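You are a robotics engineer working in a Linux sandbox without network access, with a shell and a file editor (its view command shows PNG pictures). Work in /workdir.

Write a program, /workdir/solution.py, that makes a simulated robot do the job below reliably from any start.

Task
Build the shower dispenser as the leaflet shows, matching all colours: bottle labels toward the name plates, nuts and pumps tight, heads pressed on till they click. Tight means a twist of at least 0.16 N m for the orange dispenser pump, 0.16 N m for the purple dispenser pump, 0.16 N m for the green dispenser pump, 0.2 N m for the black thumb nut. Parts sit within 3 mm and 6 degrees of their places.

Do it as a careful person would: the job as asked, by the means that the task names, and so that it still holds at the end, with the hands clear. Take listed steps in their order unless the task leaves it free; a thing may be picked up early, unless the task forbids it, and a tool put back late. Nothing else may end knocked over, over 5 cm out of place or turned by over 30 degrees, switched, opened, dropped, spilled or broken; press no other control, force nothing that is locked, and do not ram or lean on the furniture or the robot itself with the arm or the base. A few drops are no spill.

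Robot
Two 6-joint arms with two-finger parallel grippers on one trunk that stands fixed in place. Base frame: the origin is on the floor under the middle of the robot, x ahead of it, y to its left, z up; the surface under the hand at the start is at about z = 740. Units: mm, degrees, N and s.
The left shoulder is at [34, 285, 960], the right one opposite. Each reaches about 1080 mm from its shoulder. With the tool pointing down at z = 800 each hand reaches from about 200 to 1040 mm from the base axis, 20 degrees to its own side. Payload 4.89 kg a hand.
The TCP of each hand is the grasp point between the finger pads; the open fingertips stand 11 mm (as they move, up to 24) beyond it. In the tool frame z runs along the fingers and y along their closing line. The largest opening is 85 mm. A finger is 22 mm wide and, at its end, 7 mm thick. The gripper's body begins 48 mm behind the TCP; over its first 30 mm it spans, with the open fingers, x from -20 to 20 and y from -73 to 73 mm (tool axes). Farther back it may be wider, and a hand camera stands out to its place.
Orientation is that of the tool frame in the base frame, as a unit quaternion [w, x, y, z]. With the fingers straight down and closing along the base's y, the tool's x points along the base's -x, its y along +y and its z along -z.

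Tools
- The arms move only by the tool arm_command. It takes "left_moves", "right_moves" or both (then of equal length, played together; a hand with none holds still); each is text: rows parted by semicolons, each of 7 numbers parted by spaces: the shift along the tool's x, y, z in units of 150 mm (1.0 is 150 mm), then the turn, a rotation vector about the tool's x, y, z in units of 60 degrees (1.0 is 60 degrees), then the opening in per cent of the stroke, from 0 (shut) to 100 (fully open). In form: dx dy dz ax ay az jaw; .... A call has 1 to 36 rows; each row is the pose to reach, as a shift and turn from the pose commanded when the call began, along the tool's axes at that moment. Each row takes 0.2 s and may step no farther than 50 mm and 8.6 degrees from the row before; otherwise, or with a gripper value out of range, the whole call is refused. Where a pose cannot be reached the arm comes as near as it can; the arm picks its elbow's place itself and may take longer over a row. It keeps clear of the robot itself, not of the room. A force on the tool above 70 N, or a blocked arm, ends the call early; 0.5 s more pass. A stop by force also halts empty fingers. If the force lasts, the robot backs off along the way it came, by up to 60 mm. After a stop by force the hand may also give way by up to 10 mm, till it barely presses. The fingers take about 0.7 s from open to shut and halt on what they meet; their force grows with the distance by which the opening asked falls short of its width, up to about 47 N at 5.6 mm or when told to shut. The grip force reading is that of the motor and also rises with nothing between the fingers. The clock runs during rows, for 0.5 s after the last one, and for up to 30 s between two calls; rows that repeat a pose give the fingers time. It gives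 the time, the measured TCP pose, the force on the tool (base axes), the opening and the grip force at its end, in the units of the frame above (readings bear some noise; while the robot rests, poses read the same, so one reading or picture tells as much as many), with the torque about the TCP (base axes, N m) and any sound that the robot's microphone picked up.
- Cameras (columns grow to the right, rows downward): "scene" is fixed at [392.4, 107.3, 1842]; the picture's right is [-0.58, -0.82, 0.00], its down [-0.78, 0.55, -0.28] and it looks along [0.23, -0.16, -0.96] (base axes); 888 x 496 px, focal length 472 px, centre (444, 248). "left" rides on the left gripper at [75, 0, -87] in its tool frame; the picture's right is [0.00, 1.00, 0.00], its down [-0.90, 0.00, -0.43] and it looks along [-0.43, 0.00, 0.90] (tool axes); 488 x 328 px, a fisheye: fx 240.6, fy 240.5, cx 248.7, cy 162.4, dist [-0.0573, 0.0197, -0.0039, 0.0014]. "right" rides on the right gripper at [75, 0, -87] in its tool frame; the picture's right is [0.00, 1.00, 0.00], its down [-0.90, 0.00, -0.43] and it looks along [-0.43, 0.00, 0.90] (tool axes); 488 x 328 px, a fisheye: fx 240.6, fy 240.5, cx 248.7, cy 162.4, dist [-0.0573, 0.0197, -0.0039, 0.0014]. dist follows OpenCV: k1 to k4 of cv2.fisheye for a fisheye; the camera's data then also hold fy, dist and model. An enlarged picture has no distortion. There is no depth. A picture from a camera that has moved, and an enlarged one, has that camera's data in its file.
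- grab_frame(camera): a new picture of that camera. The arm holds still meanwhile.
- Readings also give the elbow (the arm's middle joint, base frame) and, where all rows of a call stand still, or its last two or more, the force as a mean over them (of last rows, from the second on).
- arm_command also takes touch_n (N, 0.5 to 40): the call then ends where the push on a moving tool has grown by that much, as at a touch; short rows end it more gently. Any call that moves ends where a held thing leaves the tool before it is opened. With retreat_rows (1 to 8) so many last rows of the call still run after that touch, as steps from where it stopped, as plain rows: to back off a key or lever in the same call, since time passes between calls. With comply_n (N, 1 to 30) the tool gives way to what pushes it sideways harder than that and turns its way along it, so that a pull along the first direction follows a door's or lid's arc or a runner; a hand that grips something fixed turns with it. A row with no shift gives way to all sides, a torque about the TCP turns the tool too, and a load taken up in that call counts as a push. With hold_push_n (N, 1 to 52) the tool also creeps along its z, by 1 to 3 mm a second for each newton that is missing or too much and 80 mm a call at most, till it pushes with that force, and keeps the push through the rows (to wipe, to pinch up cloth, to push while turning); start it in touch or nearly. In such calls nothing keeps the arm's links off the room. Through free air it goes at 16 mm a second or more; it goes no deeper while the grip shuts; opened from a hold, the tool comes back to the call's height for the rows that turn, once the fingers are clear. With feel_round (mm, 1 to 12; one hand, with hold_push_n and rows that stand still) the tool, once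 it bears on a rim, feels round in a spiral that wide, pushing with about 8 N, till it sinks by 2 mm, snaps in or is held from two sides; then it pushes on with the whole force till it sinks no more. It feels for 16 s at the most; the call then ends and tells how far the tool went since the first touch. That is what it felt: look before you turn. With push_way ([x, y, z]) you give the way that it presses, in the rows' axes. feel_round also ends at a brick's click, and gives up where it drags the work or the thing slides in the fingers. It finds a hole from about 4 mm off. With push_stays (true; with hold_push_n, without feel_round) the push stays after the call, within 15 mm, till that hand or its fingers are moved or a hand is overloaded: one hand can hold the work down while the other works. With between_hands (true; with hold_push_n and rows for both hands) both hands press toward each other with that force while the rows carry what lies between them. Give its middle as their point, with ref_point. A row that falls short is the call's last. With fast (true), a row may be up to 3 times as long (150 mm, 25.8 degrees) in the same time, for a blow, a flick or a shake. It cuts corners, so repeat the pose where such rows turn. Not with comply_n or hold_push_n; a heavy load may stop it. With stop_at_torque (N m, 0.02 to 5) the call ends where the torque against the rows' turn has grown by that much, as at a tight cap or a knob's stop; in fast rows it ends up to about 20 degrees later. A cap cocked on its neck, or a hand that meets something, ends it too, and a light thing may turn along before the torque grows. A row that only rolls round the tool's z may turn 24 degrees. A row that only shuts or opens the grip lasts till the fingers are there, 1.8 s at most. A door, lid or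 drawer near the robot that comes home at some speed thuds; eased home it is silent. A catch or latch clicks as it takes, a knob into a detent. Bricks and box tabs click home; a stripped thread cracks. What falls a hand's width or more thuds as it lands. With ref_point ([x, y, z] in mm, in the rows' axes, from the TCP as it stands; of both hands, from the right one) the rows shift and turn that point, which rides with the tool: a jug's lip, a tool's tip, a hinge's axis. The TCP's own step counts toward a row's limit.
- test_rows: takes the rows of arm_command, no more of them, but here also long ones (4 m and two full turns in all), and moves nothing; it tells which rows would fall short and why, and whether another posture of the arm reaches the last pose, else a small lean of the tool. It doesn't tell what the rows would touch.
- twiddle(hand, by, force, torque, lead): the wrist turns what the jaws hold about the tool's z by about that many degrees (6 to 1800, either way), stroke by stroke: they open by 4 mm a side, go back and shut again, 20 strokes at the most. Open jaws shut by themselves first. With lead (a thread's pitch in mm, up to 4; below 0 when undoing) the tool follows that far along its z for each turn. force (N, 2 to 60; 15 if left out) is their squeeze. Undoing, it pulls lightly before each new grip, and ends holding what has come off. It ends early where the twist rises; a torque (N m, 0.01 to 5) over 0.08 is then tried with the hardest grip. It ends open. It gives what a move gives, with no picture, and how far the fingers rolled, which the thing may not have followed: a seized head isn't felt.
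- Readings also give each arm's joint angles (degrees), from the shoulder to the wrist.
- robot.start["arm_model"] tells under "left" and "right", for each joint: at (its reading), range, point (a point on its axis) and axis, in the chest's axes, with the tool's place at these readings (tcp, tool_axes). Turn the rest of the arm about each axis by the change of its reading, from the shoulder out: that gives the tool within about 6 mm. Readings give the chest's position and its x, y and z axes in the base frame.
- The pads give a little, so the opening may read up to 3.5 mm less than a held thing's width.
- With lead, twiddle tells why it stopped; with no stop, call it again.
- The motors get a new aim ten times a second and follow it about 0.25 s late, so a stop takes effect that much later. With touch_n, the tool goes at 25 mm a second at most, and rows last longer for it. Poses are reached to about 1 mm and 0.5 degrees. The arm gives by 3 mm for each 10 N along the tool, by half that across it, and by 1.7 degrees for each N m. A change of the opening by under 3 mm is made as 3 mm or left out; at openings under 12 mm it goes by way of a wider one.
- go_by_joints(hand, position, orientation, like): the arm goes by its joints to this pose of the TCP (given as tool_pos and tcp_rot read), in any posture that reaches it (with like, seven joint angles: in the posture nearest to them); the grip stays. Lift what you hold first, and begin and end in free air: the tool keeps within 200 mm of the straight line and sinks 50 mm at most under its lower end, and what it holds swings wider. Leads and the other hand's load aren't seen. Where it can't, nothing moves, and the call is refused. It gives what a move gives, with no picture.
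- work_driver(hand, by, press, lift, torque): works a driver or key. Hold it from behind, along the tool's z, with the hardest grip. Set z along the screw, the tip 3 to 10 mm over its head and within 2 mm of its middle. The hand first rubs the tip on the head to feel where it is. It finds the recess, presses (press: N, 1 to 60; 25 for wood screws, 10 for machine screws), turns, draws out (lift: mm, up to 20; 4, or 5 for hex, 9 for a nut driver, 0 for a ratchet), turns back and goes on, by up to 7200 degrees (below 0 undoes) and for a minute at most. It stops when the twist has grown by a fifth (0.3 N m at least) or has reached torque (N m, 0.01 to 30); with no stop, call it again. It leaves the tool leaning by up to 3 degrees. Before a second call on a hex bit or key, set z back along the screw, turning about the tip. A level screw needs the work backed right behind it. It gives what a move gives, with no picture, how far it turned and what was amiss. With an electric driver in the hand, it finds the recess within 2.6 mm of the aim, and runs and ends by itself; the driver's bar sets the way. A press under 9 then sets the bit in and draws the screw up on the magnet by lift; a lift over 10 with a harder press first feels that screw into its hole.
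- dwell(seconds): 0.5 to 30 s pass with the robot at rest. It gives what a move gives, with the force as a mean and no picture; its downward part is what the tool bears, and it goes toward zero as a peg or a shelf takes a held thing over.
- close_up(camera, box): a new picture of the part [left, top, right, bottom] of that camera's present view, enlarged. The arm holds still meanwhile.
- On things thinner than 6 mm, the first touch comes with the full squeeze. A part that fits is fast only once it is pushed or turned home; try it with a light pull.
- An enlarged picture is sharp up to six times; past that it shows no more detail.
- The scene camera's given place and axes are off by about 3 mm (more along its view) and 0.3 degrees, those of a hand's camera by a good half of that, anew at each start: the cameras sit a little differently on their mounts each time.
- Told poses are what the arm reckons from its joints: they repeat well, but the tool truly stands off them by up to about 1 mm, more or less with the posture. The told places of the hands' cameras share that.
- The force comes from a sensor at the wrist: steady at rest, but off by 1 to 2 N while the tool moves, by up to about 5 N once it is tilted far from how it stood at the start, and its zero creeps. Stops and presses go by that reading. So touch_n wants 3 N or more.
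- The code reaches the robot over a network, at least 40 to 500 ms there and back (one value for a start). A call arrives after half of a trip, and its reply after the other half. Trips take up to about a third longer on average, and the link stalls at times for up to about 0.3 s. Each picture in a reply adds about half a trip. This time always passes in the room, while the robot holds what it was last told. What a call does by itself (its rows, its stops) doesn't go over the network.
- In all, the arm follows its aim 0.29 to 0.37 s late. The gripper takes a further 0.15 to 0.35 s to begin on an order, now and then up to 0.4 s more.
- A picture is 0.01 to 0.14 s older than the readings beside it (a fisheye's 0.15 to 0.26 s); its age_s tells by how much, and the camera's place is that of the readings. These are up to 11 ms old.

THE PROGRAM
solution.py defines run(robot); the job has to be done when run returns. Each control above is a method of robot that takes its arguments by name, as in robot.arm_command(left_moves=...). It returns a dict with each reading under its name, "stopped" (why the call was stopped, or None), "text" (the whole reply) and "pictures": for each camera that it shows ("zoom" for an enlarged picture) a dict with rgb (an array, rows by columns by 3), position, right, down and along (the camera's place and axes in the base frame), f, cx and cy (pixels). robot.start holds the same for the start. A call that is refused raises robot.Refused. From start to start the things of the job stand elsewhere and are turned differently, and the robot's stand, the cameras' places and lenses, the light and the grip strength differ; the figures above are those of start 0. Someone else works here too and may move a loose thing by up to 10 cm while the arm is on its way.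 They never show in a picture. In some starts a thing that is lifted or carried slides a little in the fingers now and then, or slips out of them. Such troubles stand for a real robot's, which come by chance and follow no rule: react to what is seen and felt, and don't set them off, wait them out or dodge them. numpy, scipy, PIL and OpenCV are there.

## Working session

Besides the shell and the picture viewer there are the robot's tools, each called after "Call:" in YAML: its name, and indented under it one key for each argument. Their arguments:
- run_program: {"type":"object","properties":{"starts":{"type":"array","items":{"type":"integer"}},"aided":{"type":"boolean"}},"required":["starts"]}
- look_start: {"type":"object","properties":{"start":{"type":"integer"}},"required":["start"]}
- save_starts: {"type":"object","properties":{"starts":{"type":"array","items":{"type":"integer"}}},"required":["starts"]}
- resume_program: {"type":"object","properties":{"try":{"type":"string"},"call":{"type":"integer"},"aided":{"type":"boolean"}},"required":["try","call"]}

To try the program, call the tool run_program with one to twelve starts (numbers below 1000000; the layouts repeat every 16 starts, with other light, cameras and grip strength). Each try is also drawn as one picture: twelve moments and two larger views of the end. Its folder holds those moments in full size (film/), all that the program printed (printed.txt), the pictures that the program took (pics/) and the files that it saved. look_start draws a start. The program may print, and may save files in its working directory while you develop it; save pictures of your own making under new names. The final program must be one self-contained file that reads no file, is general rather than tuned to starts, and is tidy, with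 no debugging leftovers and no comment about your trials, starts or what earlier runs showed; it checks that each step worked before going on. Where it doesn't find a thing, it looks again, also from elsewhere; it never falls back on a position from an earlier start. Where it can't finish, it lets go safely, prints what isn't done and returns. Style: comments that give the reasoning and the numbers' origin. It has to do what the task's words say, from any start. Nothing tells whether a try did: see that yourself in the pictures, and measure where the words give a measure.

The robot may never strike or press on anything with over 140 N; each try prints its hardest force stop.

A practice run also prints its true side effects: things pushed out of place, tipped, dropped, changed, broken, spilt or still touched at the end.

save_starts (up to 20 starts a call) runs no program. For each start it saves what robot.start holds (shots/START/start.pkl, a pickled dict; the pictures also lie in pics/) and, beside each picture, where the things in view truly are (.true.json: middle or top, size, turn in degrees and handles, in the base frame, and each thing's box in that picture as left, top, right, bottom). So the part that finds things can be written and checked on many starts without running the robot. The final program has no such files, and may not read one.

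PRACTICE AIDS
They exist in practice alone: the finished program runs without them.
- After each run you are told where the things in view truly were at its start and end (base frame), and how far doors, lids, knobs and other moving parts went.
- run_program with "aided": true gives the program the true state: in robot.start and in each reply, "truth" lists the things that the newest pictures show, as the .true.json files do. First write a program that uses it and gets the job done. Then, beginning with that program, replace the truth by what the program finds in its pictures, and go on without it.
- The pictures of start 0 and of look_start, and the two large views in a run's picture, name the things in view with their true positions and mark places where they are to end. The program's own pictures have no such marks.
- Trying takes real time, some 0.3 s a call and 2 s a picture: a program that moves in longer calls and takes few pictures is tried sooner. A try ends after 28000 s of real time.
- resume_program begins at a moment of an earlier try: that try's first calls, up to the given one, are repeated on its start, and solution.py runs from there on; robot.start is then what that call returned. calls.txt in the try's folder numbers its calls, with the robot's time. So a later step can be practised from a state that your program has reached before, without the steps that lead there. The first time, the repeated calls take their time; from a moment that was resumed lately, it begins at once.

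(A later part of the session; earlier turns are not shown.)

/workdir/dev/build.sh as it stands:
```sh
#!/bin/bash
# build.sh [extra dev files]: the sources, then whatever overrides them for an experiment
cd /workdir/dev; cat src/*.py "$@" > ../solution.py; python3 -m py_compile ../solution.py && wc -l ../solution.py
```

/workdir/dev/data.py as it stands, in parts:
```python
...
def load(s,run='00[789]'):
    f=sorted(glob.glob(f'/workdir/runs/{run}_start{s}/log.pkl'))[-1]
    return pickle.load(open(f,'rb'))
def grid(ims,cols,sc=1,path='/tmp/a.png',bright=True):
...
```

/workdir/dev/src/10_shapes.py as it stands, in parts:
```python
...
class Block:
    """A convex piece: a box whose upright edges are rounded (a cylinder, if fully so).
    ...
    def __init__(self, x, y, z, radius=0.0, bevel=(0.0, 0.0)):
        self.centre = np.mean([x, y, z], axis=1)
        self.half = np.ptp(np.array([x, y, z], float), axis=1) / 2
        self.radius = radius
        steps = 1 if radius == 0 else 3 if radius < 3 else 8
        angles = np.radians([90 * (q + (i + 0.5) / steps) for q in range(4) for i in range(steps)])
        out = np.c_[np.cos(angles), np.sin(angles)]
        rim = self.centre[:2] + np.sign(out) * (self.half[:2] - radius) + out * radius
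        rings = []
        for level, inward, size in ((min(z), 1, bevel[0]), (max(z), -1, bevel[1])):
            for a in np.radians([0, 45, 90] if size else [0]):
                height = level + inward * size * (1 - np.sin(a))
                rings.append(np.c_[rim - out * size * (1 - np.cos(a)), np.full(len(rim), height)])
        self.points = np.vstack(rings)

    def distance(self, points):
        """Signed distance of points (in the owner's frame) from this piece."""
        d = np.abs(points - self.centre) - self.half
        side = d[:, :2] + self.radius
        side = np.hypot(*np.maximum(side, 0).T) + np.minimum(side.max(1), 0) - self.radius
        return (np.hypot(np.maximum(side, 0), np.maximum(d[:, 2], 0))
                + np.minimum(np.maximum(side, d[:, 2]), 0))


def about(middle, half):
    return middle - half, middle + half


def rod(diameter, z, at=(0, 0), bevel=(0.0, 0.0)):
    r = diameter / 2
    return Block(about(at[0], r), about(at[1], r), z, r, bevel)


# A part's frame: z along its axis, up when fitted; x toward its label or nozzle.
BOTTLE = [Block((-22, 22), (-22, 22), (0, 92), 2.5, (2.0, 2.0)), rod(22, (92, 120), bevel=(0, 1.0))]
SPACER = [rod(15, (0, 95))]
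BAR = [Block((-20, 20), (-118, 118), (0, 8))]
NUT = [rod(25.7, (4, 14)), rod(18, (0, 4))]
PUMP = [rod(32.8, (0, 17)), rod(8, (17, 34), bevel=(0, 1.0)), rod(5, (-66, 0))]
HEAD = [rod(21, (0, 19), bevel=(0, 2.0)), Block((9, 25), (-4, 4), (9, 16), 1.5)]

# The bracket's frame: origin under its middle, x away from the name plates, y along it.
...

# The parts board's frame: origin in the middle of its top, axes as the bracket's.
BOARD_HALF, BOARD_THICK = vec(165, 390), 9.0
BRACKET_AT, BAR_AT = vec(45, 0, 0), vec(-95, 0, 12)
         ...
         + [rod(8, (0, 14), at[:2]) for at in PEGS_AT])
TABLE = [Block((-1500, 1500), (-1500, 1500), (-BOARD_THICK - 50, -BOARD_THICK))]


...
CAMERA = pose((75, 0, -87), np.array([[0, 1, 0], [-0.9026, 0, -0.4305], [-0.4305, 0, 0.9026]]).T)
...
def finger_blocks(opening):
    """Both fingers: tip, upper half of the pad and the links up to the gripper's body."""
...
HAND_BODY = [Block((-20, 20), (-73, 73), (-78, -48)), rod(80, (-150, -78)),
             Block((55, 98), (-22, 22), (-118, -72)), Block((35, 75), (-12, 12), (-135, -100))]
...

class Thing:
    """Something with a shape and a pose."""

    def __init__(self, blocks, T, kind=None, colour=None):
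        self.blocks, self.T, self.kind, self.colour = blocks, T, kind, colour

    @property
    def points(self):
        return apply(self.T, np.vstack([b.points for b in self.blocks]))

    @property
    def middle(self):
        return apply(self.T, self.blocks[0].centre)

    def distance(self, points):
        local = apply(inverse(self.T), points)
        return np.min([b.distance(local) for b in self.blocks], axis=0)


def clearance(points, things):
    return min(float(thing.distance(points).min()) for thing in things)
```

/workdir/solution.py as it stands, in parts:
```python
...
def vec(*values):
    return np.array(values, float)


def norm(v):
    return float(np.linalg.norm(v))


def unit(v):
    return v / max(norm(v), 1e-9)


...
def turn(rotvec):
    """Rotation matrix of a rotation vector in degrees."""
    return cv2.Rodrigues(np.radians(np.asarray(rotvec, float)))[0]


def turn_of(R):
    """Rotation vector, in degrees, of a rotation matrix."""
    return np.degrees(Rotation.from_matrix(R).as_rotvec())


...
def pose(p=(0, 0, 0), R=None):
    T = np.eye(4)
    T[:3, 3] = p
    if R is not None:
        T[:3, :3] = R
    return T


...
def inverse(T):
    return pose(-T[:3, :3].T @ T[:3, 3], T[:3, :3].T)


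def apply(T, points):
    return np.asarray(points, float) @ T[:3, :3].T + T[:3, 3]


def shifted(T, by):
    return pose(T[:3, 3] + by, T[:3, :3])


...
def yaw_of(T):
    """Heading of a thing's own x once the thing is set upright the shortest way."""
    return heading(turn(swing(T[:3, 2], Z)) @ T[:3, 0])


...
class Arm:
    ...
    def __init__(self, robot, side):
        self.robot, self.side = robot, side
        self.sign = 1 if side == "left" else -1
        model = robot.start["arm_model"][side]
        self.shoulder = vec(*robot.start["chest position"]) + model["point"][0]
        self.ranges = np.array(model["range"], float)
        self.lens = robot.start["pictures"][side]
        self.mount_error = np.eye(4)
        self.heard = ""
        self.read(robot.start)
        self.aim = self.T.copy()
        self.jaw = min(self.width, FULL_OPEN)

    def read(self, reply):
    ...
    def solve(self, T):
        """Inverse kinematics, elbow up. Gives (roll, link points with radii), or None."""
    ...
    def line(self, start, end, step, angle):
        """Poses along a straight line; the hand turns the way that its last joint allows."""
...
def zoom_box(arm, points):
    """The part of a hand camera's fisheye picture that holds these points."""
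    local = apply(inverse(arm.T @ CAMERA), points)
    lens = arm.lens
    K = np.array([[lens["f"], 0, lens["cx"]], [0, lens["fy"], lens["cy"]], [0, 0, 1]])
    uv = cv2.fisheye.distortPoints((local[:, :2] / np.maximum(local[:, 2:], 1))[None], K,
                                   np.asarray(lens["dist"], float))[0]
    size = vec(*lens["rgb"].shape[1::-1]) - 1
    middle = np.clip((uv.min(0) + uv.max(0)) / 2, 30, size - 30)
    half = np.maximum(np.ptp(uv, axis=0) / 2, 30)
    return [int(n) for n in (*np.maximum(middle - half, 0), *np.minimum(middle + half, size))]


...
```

View /tmp/a.png

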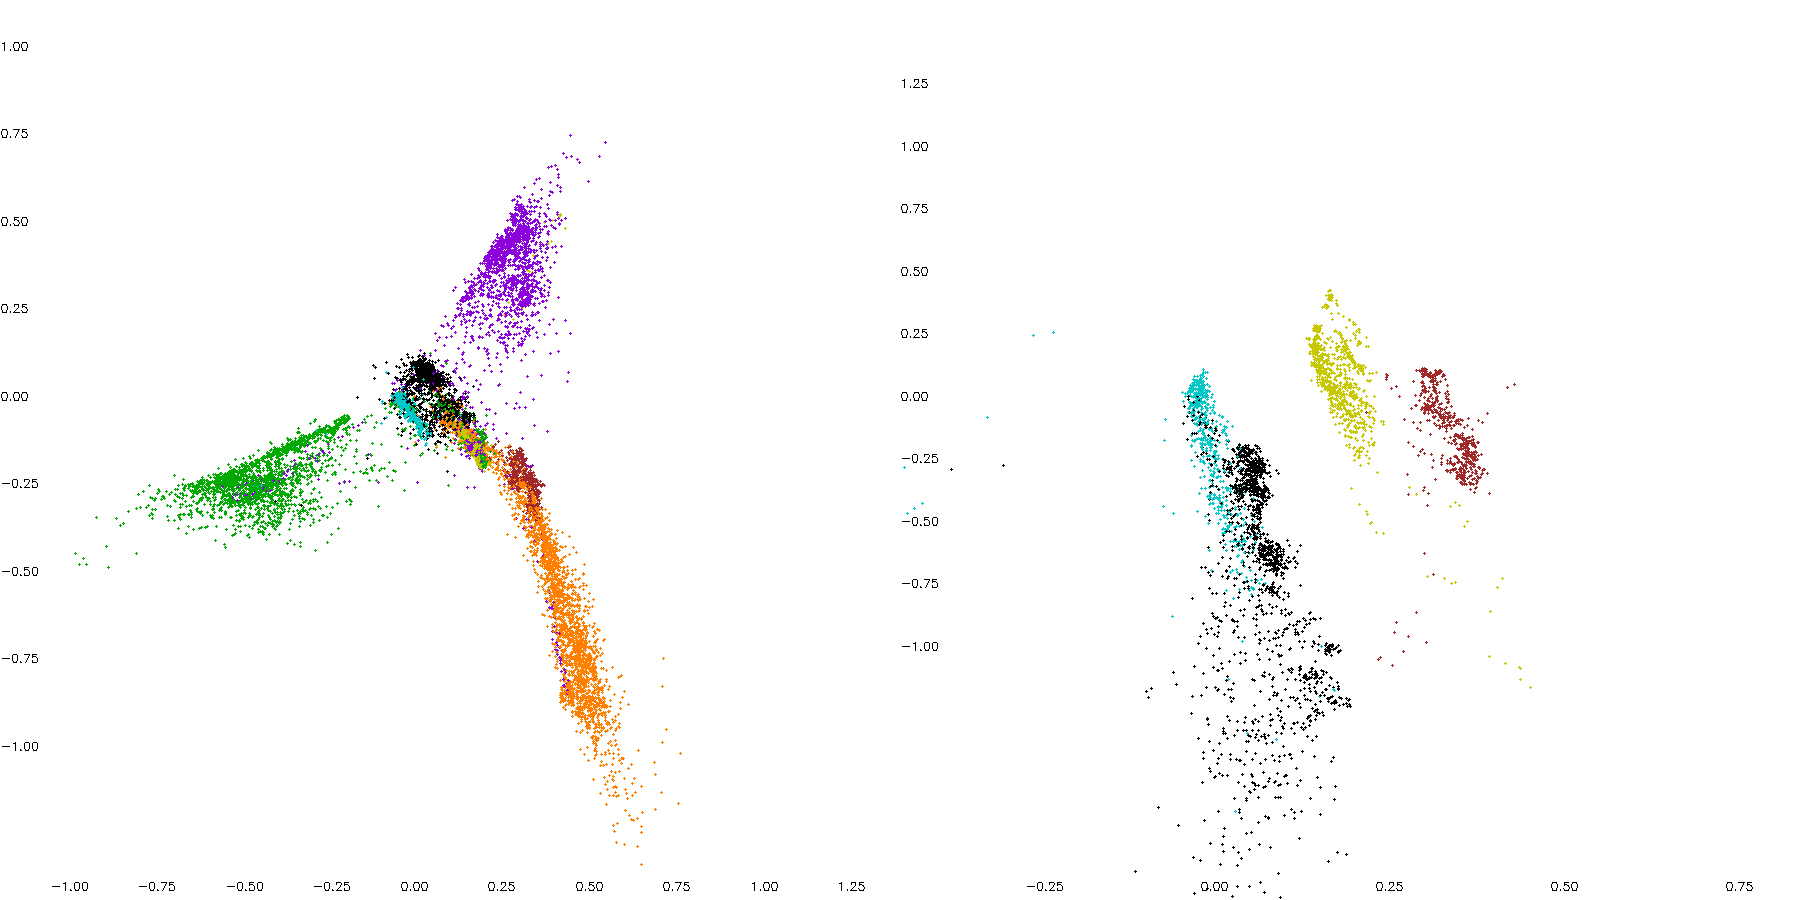

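```bash
cd /workdir/dev/src && python3 - <<'E'
s=open('10_shapes.py').read()
s=s.replace('''                + np.minimum(np.maximum(side, d[:, 2]), 0))

''','''                + np.minimum(np.maximum(side, d[:, 2]), 0))

    def hides(self, points, eye):
        """Which points lie behind this piece, seen from the eye (all in the owner's frame).

        The piece is shrunk a little, so that it does not hide its own edges.
        """
        start, ray = points - self.centre, eye - points
        half = self.half - self.slack
        ray = np.where(np.abs(ray) < 1e-9, 1e-9, ray)
        a, b = (-half - start) / ray, (half - start) / ray
        enter, leave = np.minimum(a, b).max(1), np.maximum(a, b).min(1)
        if self.radius >= self.half[0]:
            square = (ray[:, :2] ** 2).sum(1)
            mid = -(start[:, :2] * ray[:, :2]).sum(1) / square
            root = np.sqrt(np.maximum(mid ** 2 - ((start[:, :2] ** 2).sum(1) - half[0] ** 2) / square, 0))
            enter, leave = np.maximum(enter, mid - root), np.minimum(leave, mid + root)
        return np.minimum(leave, 1) > np.maximum(enter, 0)

''',1)
s=s.replace('''        self.radius = radius
''','''        self.radius = radius
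        self.slack = 0.15 + 0.5 * max(*bevel, radius if radius < self.half[0] else 0)
''',1)
i=s.index("# A part's frame"); j=s.index("# The parts board's frame")
s=s[:i]+'''def ring(diameter, z, at=(0, 0), count=20):
    """A level circle as short segments."""
    a = np.linspace(0, 2 * np.pi, count + 1)
    r = diameter / 2 / np.cos(np.pi / count)  # so that the segments' middles lie on the circle
    corners = np.c_[at[0] + r * np.cos(a), at[1] + r * np.sin(a), np.full(count + 1, z)]
    return np.stack([corners[:-1], corners[1:]], 1)


def trace(corners, z, step=6.0):
    """A level polyline as short segments."""
    segments = []
    for a, b in zip(corners, corners[1:]):
        ends = np.linspace((*a, z), (*b, z), int(norm(np.subtract(a, b)) / step) + 2)
        segments.append(np.stack([ends[:-1], ends[1:]], 1))
    return np.vstack(segments)


def oblong(x, y, z, step=6.0):
    return trace([(x[0], y[0]), (x[1], y[0]), (x[1], y[1]), (x[0], y[1]), (x[0], y[0])], z, step)


class Shape:
    """Convex blocks, of which some count as outline, and further sharp edges (marks)."""

    def __init__(self, blocks, marks=(), outlined=slice(None)):
        self.blocks, self.outlined = blocks, blocks[outlined]
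        self.marks = np.vstack(marks) if marks else np.zeros((0, 2, 3))
        self.points = np.vstack([b.points for b in blocks])


BAY_Y = (58.0, 0.0, -58.0)
STUD_Y = (104.0, -104.0)
PLATE_TOP, STUD_TOP = 5.0, 121.0

# A part's frame: z along its axis, up when fitted; x toward its label or nozzle.
# Its first block is the one that bears its colour.
BOTTLE = Shape([Block((-22, 22), (-22, 22), (0, 92), 2.5, (2.0, 2.0)),
                rod(22, (92, 120), bevel=(0, 1.0))], [ring(17, 120)])
SPACER = Shape([rod(15, (0, 95))], [ring(15, 95), ring(9.6, 95)])
BAR = Shape([Block((-20, 20), (-118, 118), (0, 8))],
            [oblong((-20, 20), (-118, 118), 8)] + [ring(24.8, 8, (0, y)) for y in BAY_Y]
            + [ring(9.6, 8, (0, y), 12) for y in STUD_Y], outlined=slice(0))
NUT = Shape([rod(25.7, (4, 14)), rod(17, (0, 4))],
            [ring(25.7, 14), ring(9.2, 14, count=14), ring(9.2, 0, count=14), ring(17, 0)])
PUMP = Shape([rod(32.8, (0, 17)), rod(8, (17, 34), bevel=(0, 1.0)), rod(5, (-66, 0))],
             [ring(32.8, 17), ring(6, 34, count=12)])
HEAD = Shape([rod(21, (0, 19), bevel=(0, 2.0)), Block((9, 25), (-4, 4), (9, 16), 1.5)],
             [ring(17.5, 19), ring(21, 0), ring(8, 0, count=12)])

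# The bracket's frame: origin under its middle, x away from the name plates, y along it.
BRACKET = Shape([rod(8, (PLATE_TOP, STUD_TOP), (0, y), (0, 1.2)) for y in STUD_Y]
                + [Block((-30, 30), (-118, 118), (0, PLATE_TOP)),
                   Block((-30, -23), (-87, 87), (PLATE_TOP, 22)),
                   Block((23, 30), (-87, 87), (PLATE_TOP, 34))],
                [ring(5.6, STUD_TOP, (0, y), 12) for y in STUD_Y]
                + [trace([(-29.3, 89 * s), (-29.3, 117.3 * s), (29.3, 117.3 * s), (29.3, 89 * s)],
                         PLATE_TOP, 4.0) for s in (1, -1)], outlined=slice(2))

'''+s[j:]
s=s.replace('''TABLE = [Block((-1500, 1500), (-1500, 1500), (-BOARD_THICK - 50, -BOARD_THICK))]
''','''# The table ends 215 mm before the board's middle and 700 mm to either side, close to walls.
TABLE_FRONT, TABLE_SIDE = -215.0, 700.0
ROOM = ([Block((TABLE_FRONT, 620), about(0, TABLE_SIDE), (-BOARD_THICK - 50, -BOARD_THICK))]
        + [Block((-900, 900), (s * 735, s * 900), (-700, 900)) for s in (1, -1)]
        + [Block((600, 900), (-900, 900), (-700, 900))])

# The leaflet is an A3 card that leans back by 27 degrees. Its frame: origin in the middle of its
# lower edge, x up the card, z out of its face.
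LEAFLET = Shape([Block((0, 297), (-210, 210), (-4, 0))], [oblong((0, 297), (-210, 210), 0, 12.0)],
                outlined=slice(0))
LEAFLET_LEAN = turn(-63 * Y)
''')
i=s.index("class Thing:")
s=s[:i]+'''class Thing:
    """A shape at a pose."""

    def __init__(self, shape, T, colour=None):
        self.shape, self.T, self.colour = shape, T, colour

    def at(self, T):
        return Thing(self.shape, T, self.colour)

    @property
    def points(self):
        return apply(self.T, self.shape.points)

    @property
    def middle(self):
        return apply(self.T, self.shape.blocks[0].centre)

    def distance(self, points):
        local = apply(inverse(self.T), points)
        return np.min([b.distance(local) for b in self.shape.blocks], axis=0)

    def hides(self, points, eye):
        back = inverse(self.T)
        points, eye = apply(back, points), apply(back, eye)
        return np.any([b.hides(points, eye) for b in self.shape.blocks], axis=0)


def clearance(points, things):
    return min(float(thing.distance(points).min()) for thing in things)


'''
open('10_shapes.py','w').write(s)
E
cat > 30_view.py <<'E'
# ---------------------------------------------------------------------------------------------
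# Pictures
# ---------------------------------------------------------------------------------------------

COLOURS = ("orange", "purple", "green")


def ramp(values, low, high):
    return np.clip((values - low) / (high - low), 0, 1)


def disc(size):
    size = 2 * int(max(size, 1) / 2) + 1
    return cv2.getStructuringElement(cv2.MORPH_ELLIPSE, (size, size))


def sample(image, uv):
    uv = uv.astype(np.float32)
    return cv2.remap(image, uv[..., 0], uv[..., 1], cv2.INTER_LINEAR, borderMode=cv2.BORDER_REPLICATE)


class Camera:
    """What is learnt about a camera: how it really sits, and how it renders the board's colour."""

    def __init__(self):
        self.error = np.eye(4)
        self.tint = vec(-0.11, -0.03)  # log(R/G) and log(B/G) of the board in white light


class View:
    """A picture without distortion, with its camera's pose."""

    def __init__(self, picture, camera, hand=None):
        self.camera, self.hand = camera, hand
        self.rgb = picture["rgb"].astype(np.float32)
        self.smooth = cv2.GaussianBlur(self.rgb, (0, 0), 0.8)
        self.size = vec(*self.rgb.shape[1::-1])
        self.f, self.centre = picture["f"], vec(picture["cx"], picture["cy"])
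        self.told = pose(picture["position"], np.array([picture[k] for k in ("right", "down", "along")]).T)
        logs = np.log(cv2.GaussianBlur(self.rgb, (0, 0), 1.3) + 8)
        self.chroma = logs[..., [0, 2]] - logs[..., [1]]
        self.light = logs.mean(2)
        self.paints = {}

    @property
    def T(self):
        return self.told @ self.camera.error

    @property
    def eye(self):
        return self.T[:3, 3]

    def project(self, points):
        local = apply(inverse(self.T), points)
        return self.centre + self.f * local[..., :2] / np.maximum(local[..., 2:], 5.0)

    def scale(self, points):
        """Pixels to the millimetre at these points."""
        return self.f / np.maximum((points - self.eye) @ self.T[:3, 2], 5.0)

    def ray(self, uv):
        return unit(self.T[:3, :3] @ vec(*(uv - self.centre) / self.f, 1))

    def on_level(self, uv, z):
        ray = self.ray(uv)
        return self.eye + ray * (z - self.eye[2]) / ray[2]

    def holds(self, uv, margin=3):
        return np.all((uv > margin) & (uv < self.size - 1 - margin), axis=-1)

    def draw(self, things, grow=0):
        """A mask of what the things cover."""
        mask = np.zeros(self.light.shape, np.uint8)
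        for thing in things:
            for block in thing.shape.blocks:
                uv = np.clip(self.project(apply(thing.T, block.points)), -2e4, 2e4)
                cv2.fillConvexPoly(mask, cv2.convexHull((uv * 8).astype(np.int32)), 1, shift=3)
        return (cv2.dilate(mask, disc(2 * grow)) if grow else mask) > 0

    def paint(self, colour, scale):
        """How much each pixel looks like a part of this colour, from 0 to 1.

        Shadows and lamps move a colour along the warm axis only; across it lie green and purple.
        Against the board's tint, warm is 0.3 for the table, 0.55 for wood and 0.8 and more for
        orange; magenta is -0.04 for the board and 0.07 for the table and a nut.
        """
        if colour not in self.paints:
            red, blue = np.moveaxis(self.chroma - self.camera.tint.astype(np.float32), 2, 0)
            warm, magenta = red - blue, red + 0.65 * blue
            lit = ramp(self.light, 2.7, 3.0)  # the colour of near black is noise
            if colour == "green":
                paint = ramp(-magenta, 0.12, 0.24) * ramp(-red, 0.04, 0.14) * lit
            elif colour == "purple":
                paint = ramp(magenta, 0.14, 0.28) * ramp(blue, 0.0, 0.12) * lit
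            elif colour == "orange":
                paint = ramp(warm, 0.45, 0.72) * ramp(red, 0.12, 0.22) * lit
            else:
                # Darker than what lies around it, and neither board-green nor table-warm.
                span = 2 * int(20 * scale) + 1
                around = cv2.morphologyEx(self.light, cv2.MORPH_CLOSE, np.ones((span, span), np.uint8))
                dark = around - self.light
                grey = (ramp(magenta, -0.01, 0.03) * ramp(-magenta, -0.24, -0.16)
                        * ramp(0.1 * dark - warm, -0.26, -0.16))
                paint = np.maximum(grey * ramp(dark, 0.06, 0.2),
                                   ramp(dark, 0.75, 1.0) * ramp(-warm, -0.45, -0.3) * ramp(-abs(magenta), -0.25, -0.15))
            self.paints[colour] = paint.astype(np.float32)
        return self.paints[colour]

    def blobs(self, colour, scale, ignore):
        """Patches of a colour: (middle in pixels, area in square mm, mask) for each."""
        mask = ((self.paint(colour, scale) > 0.5) & ~ignore).astype(np.uint8)
        mask = cv2.morphologyEx(mask, cv2.MORPH_CLOSE, disc(2 * scale))
        mask = cv2.morphologyEx(mask, cv2.MORPH_OPEN, disc(5 * scale))
        count, labels, stats, middles = cv2.connectedComponentsWithStats(mask)
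        return [(middles[i], stats[i, cv2.CC_STAT_AREA] / scale ** 2, labels == i) for i in range(1, count)]


def zoom_box(arm, points):
    """The part of a hand camera's fisheye picture that holds these points."""
    local = apply(inverse(arm.T @ CAMERA), points)
    lens = arm.lens
    K = np.array([[lens["f"], 0, lens["cx"]], [0, lens["fy"], lens["cy"]], [0, 0, 1]])
    uv = cv2.fisheye.distortPoints((local[:, :2] / np.maximum(local[:, 2:], 1))[None], K,
                                   np.asarray(lens["dist"], float))[0]
    size = vec(*lens["rgb"].shape[1::-1]) - 1
    middle = np.clip((uv.min(0) + uv.max(0)) / 2, 30, size - 30)
    half = np.maximum(np.ptp(uv, axis=0) / 2, 30)
    return [int(n) for n in (*np.maximum(middle - half, 0), *np.minimum(middle + half, size))]


# ---------------------------------------------------------------------------------------------
# Fitting a shape to pictures
# ---------------------------------------------------------------------------------------------

# The ways in which a fit may move a thing: columns of (shift, turn) in the base frame.
FREE = np.eye(6)
ON_TABLE = FREE[:, [0, 1, 5]]
LEVEL = FREE[:, [0, 1, 2, 5]]


def edges(thing, view, hidden, count=40):
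    """Points on a thing's visible edges: in space, in the picture, their normals there, and
    whether they are on the outline of its coloured part (the normal then points outward)."""
    shape, points, along, hulls = thing.shape, [], [], []
    for block in shape.outlined:
        corners = apply(thing.T, block.points)
        uv = view.project(corners).astype(np.float32)
        loop = cv2.convexHull(uv, returnPoints=False)[:, 0]
        hulls.append(uv[loop])
        loop = np.append(loop, loop[0])
        steps = np.diff(uv[loop], axis=0)
        way = np.append(0, np.cumsum(np.hypot(*steps.T)))
        at = (np.arange(count) + 0.5) * way[-1] / count
        i = np.searchsorted(way, at) - 1
        share = ((at - way[i]) / (way[i + 1] - way[i]))[:, None]
        points.append(corners[loop[i]] * (1 - share) + corners[loop[i + 1]] * share)
        along.append(steps[i])
    marks = apply(thing.T, shape.marks)
    points = np.vstack(points + [marks.mean(1)])
    along = np.vstack(along + [view.project(marks[:, 1]) - view.project(marks[:, 0])])
    normals = along[:, ::-1] * (1, -1) / np.maximum(np.hypot(*along.T), 1e-9)[:, None]
    uv = view.project(points)
    outer = np.arange(len(uv)) < count * (min(1, len(hulls)) if shape is PUMP else len(hulls))
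    for hull in hulls:
        side = np.roll(hull, -1, axis=0) - hull
        offset = (uv + normals)[:, None] - hull
        outer &= (offset[..., 0] * side[:, 1] - offset[..., 1] * side[:, 0]).max(1) > 0
    seen = view.holds(uv) & ~thing.hides(points, view.eye)
    seen[seen] = ~hidden[tuple(uv[seen, ::-1].round().astype(int).T)]
    return points[seen], uv[seen], normals[seen], outer[seen]


def edge_profiles(thing, view, hidden, width, rough):
    """How strong an edge lies at each offset (mm) across each of the thing's edge points.

    rough goes by the colour mask alone, which draws a poor first guess in from farther away.
    """
    points, uv, normals, outer = edges(thing, view, hidden)
    if rough:
        points, uv, normals, outer = points[outer], uv[outer], normals[outer], outer[outer]
    if len(points) < 4:
        return None
    scale = float(view.scale(points).mean())
    pitch = max(0.7, width * scale / 14)
    steps = pitch * np.arange(-int(width * scale / pitch) - 2, int(width * scale / pitch) + 3)
    lines = uv[:, None] + steps[:, None] * normals[:, None]
    if thing.colour:
        paint = view.paint(thing.colour, scale)
        gap = max(pitch, 2.0) * normals[:, None]
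        falls = (sample(paint, lines - gap) - sample(paint, lines + gap))[:, 1:-1]
    if rough:
        strength = np.maximum(falls, 0)
    else:
        beside = normals[:, None, ::-1] * (1.5, -1.5)
        tones = sum(sample(view.smooth, lines + k * beside) for k in (-1, 0, 1)) / 3
        slope = np.linalg.norm(tones[:, 2:] - tones[:, :-2], axis=2) / (2 * min(pitch, 1.5))
        slope /= tones.mean((1, 2))[:, None] + 20
        strength = slope / (slope + 0.06)  # a change of 6 % a pixel counts half
        if thing.colour:
            strength[outer] *= 0.55 + 0.45 * falls[outer]
    return points, uv, normals, strength, steps[1:-1] / scale


def edge_equations(thing, view, hidden, width, rough):
    """For each edge found: its point, the way that moves it across, its offset and its weight."""
    profiles = edge_profiles(thing, view, hidden, width, rough)
    if profiles is None:
        return np.zeros((0, 3)), np.zeros((0, 3)), np.zeros(0), np.zeros(0)
    points, uv, normals, strength, offsets = profiles
    peaks = (strength[:, 1:-1] >= strength[:, :-2]) & (strength[:, 1:-1] >= strength[:, 2:])
    merit = peaks * strength[:, 1:-1] * np.exp(-(offsets[1:-1] / width) ** 2)
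    rows, best = np.arange(len(points)), merit.argmax(1) + 1
    before, peak, after = (strength[rows, best + k] for k in (-1, 0, 1))
    shift = np.clip(0.5 * (before - after) / np.minimum(before - 2 * peak + after, -1e-6), -0.5, 0.5)
    found = offsets[best] + shift * (offsets[1] - offsets[0])
    across = np.c_[normals, -(normals * (uv - view.centre)).sum(1) / view.f] @ view.T[:3, :3].T
    return points, across, found, ramp(peak * (merit.max(1) > 0), 0.12, 0.6)


def moved(T, twist, pivot):
    """T after a small twist (shift, turn in radians) about a pivot."""
    R = turn(np.degrees(twist[3:]))
    return pose(pivot + R @ (T[:3, 3] - pivot) + twist[:3], R @ T[:3, :3])


def robust_step(rows, found, weights, width, damping):
    """Least squares in which edges far from the others' consensus lose their say."""
    step, say = np.zeros(rows.shape[1]), weights
    for _ in range(4):
        step = np.linalg.solve(rows.T @ (rows * say[:, None]) + np.diag(damping), rows.T @ (say * found))
        say = weights / (1 + ((found - rows @ step) / (0.25 * width)) ** 2)
    return step


def fit(thing, views, ways, widths, rough=False):
    """Moves a thing till its edges lie on those in the views, each a (view, hidden mask)."""
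    for width in widths:
        parts = [edge_equations(thing, view, hidden, width, rough) for view, hidden in views]
        points, across, found, weights = (np.concatenate(column) for column in zip(*parts))
        rows = np.c_[across, np.cross(points - thing.middle, across)] @ ways
        damping = 0.05 * (ways ** 2).T @ vec(1, 1, 1, 200, 200, 200)
        twist = ways @ robust_step(rows, found, weights, width, damping)
        thing = thing.at(moved(thing.T, twist, thing.middle))
    return thing


def support(thing, views):
    """The mean edge strength within half a millimetre of the thing's edges, from 0 to 1."""
    values = []
    for view, hidden in views:
        profiles = edge_profiles(thing, view, hidden, 1.0, False)
        if profiles is not None:
            strength, offsets = profiles[3:]
            values.append(strength[:, np.abs(offsets) <= 0.5].max(1))
    return float(np.concatenate(values).mean()) if values else 0.0


def overlap(thing, views, patches):
    """Intersection over union of the thing's outline with its colour patch in each view."""
    both = either = 0
    for (view, hidden), patch in zip(views, patches):
        drawn = view.draw([thing]) & ~hidden
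        both += np.count_nonzero(drawn & patch)
        either += np.count_nonzero(drawn | patch)
    return both / max(either, 1)


def slide_search(thing, views, reach, step):
    """The level shift, within reach, that puts the thing's edges on the strongest edges."""
    span = np.arange(-reach, reach + step / 2, step)
    shifts = np.stack(np.meshgrid(span, span, [0.0]), -1).reshape(-1, 3)
    total, count = np.zeros(len(shifts)), 0
    for view, hidden in views:
        points, _, normals, _ = edges(thing, view, hidden)
        if len(points) == 0:
            continue
        blur = max(0.8, 0.5 * step * float(view.scale(points).mean()))
        tone = cv2.GaussianBlur(np.log(view.rgb + 20), (0, 0), blur)
        uv = view.project(points[None] + shifts[:, None])
        slope = np.linalg.norm(sample(tone, uv + blur * normals) - sample(tone, uv - blur * normals), axis=2)
        total += (slope / (slope + 0.15) * view.holds(uv)).sum(1)
        count += len(points)
    return thing.at(shifted(thing.T, shifts[total.argmax()])), total.max() / max(count, 1)


def calibrate(things, views, camera, widths):
    """Fits level things and, with them, the error of the camera that took all the views.

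    Seen with the hand turned and leant several ways, a misplaced camera makes a thing seem to
    move; the one error that keeps it still is the camera's.
    """
    for width in widths:
        rows, found, weights = [], [], []
        for (k, thing), (view, hidden) in itertools.product(enumerate(things), views):
            points, across, offsets, weight = edge_equations(thing, view, hidden, width, False)
            row = np.zeros((len(points), 7 + 3 * len(things)))
            R = view.T[:3, :3]
            row[:, :6] = -np.c_[across @ R, np.cross(points - view.eye, across) @ R]
            row[:, 6] = across[:, 2]  # all stand on the same board
            row[:, 7 + 3 * k:10 + 3 * k] = np.c_[across, np.cross(points - thing.middle, across)] @ ON_TABLE
            rows.append(row), found.append(offsets), weights.append(weight)
        damping = vec(0.3, 0.3, 0.3, 3e4, 3e4, 3e4, 0.05, *[0.05, 0.05, 100] * len(things))
        step = robust_step(np.vstack(rows), np.concatenate(found), np.concatenate(weights), width, damping)
        camera.error = camera.error @ pose(step[:3], turn(np.degrees(step[3:6])))
        things = [thing.at(moved(thing.T, ON_TABLE @ step[7 + 3 * k:10 + 3 * k] + FREE[2] * step[6], thing.middle))
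                  for k, thing in enumerate(things)]
    return things


E
cd ..; ./build.sh; cat >> data.py <<'E'
def overlay(view,things,hidden=None):
    import solution as S
    im=(np.clip(view.rgb/max(80,np.percentile(view.rgb,99.5)),0,1)**.75*255).astype('u1').copy()
    h=np.zeros(view.light.shape,bool) if hidden is None else hidden
    im[h]=im[h]//2+np.array([60,0,0],'u1')
    for t in things:
        P,uv,n,o=S.edges(t,view,h)
        for p,q,oo in zip(uv,n,o):
            d=np.array([q[1],-q[0]])*2.5
            cv2.line(im,tuple(((p-d)*8).astype(int)),tuple(((p+d)*8).astype(int)),(255,0,0) if oo else (255,255,0),1,cv2.LINE_AA,3)
    return im
def mkviews(s,S,run='00[789]'):
    log,truth=load(s,run); cams={'left':S.Camera(),'right':S.Camera(),None:S.Camera()}
    B=np.array([*[t for t in truth if 'board' in t['name']][0]['centre'][:2],749]); out=[]; done=set()
    for tag,side,T,aim,w,c,tr in log:
        hand=S.Thing(S.Shape(S.finger_blocks(w)+S.HAND_BODY[:1]),T) if side else None
        v=S.View(c,cams[side],hand); out.append((tag,side,v))
        if side not in done:
            m=v.draw([S.Thing(S.Shape([S.BOARD_PLATE]),S.pose(B))]); cams[side].tint=np.median(v.chroma[m],0); done.add(side)
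    return out,truth,B,cams
E
cat > /tmp/t.py <<'E'
import sys,time; sys.path.insert(0,'/workdir/dev')
from data import *; import solution as S
from solution import *
np.set_printoptions(precision=2,suppress=True,linewidth=200)
ims=[]
for s in (0,5,8,9,13):
    V,truth,B,cams=mkviews(s,S)
    for side in('left','right'):
        vs=[(v,v.draw([v.hand],4)) for tag,sd,v in V if tag=='calib' and sd==side]
        t0=time.time()
        bar=Thing(BAR,pose(B+BAR_AT+[4,-3,0])); br=Thing(BRACKET,pose(B+BRACKET_AT+[4,-3,0]))
        bar,q=slide_search(bar,vs,12,1.5)
        bar,=calibrate([bar],vs,cams[side],(4,3,2,1.5))
        br=br.at(shifted(bar.T,BRACKET_AT-BAR_AT)); br,q2=slide_search(br,vs,3,.5)
        bar,br=calibrate([bar,br],vs,cams[side],(1.5,1.2,1,1,1))
        E=cams[side].error
        print(s,side,'bar',bar.T[:3,3]-B-BAR_AT,'%.2f'%yaw_of(bar.T),'br',br.T[:3,3]-B-BRACKET_AT,'%.2f'%yaw_of(br.T),'E',E[:3,3],turn_of(E[:3,:3]),'sup %.2f %.2f q %.2f %.2f t %.1f'%(support(bar,vs),support(br,vs),q,q2,time.time()-t0))
    if s in(0,): ims+=[overlay(v,[bar,br],h) for v,h in vs]
grid(ims,2,1.5,bright=False)
E
python3 /tmp/t.py
```

```text
773 ../solution.py
0 left bar [-0.14  0.01 -1.18] -0.14 br [-0.18 -0.39 -1.18] -0.14 E [-1.4   0.55 -0.85] [-0.01  0.14  0.04] sup 0.84 0.81 q 0.72 0.73 t 0.1
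0 right bar [ 0.23 -0.62 -0.68] 0.15 br [ 0.1  -0.27 -0.68] 0.15 E [-0.54  0.68  0.87] [ 0.02  0.31 -0.09] sup 0.86 0.83 q 0.72 0.75 t 0.1
5 left bar [ 0.21 -0.03 -1.5 ] -0.04 br [ 0.19 -0.13 -1.5 ] -0.05 E [-1.57  1.63  0.22] [ 0.08  0.15 -0.14] sup 0.84 0.82 q 0.63 0.74 t 0.1
5 right bar [-0.38  0.31  0.  ] 0.00 br [-0.44  0.3   0.  ] 0.01 E [0.34 2.33 0.94] [ 0.16 -0.03  0.07] sup 0.87 0.83 q 0.68 0.76 t 0.1
8 left bar [ 0.56  0.55 -2.61] -0.00 br [ 0.54  0.5  -2.61] -0.03 E [-1.26 -1.8  -1.27] [-0.05  0.09 -0.26] sup 0.85 0.82 q 0.67 0.75 t 0.1
8 right bar [ 0.04  0.35 -2.01] -0.18 br [ 0.01 -0.1  -2.01] -0.20 E [-1.3   0.51 -0.83] [-0.03  0.09 -0.02] sup 0.86 0.82 q 0.65 0.74 t 0.1
9 left bar [-0.36 -0.16 -0.98] 0.05 br [-0.38 -0.08 -0.98] 0.02 E [-2.4  -0.2   0.87] [ 0.19  0.14 -0.04] sup 0.84 0.82 q 0.65 0.75 t 0.1
9 right bar [-1.08 -0.02 -0.24] 0.06 br [-1.08  0.12 -0.24] 0.05 E [-2.54  0.63  1.47] [-0.12  0.01 -0.07] sup 0.87 0.84 q 0.61 0.77 t 0.1
13 left bar [-0.18 -0.29 -1.92] 0.03 br [-0.25 -0.24 -1.92] 0.05 E [-2.43 -2.18 -1.12] [-0.02  0.02  0.  ] sup 0.85 0.80 q 0.62 0.73 t 0.1
13 right bar [ 0.27 -0.42  1.65] -0.08 br [ 0.31 -0.61  1.65] -0.09 E [-0.5   2.38  0.91] [ 0.11 -0.    0.06] sup 0.89 0.84 q 0.74 0.78 t 0.1
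```

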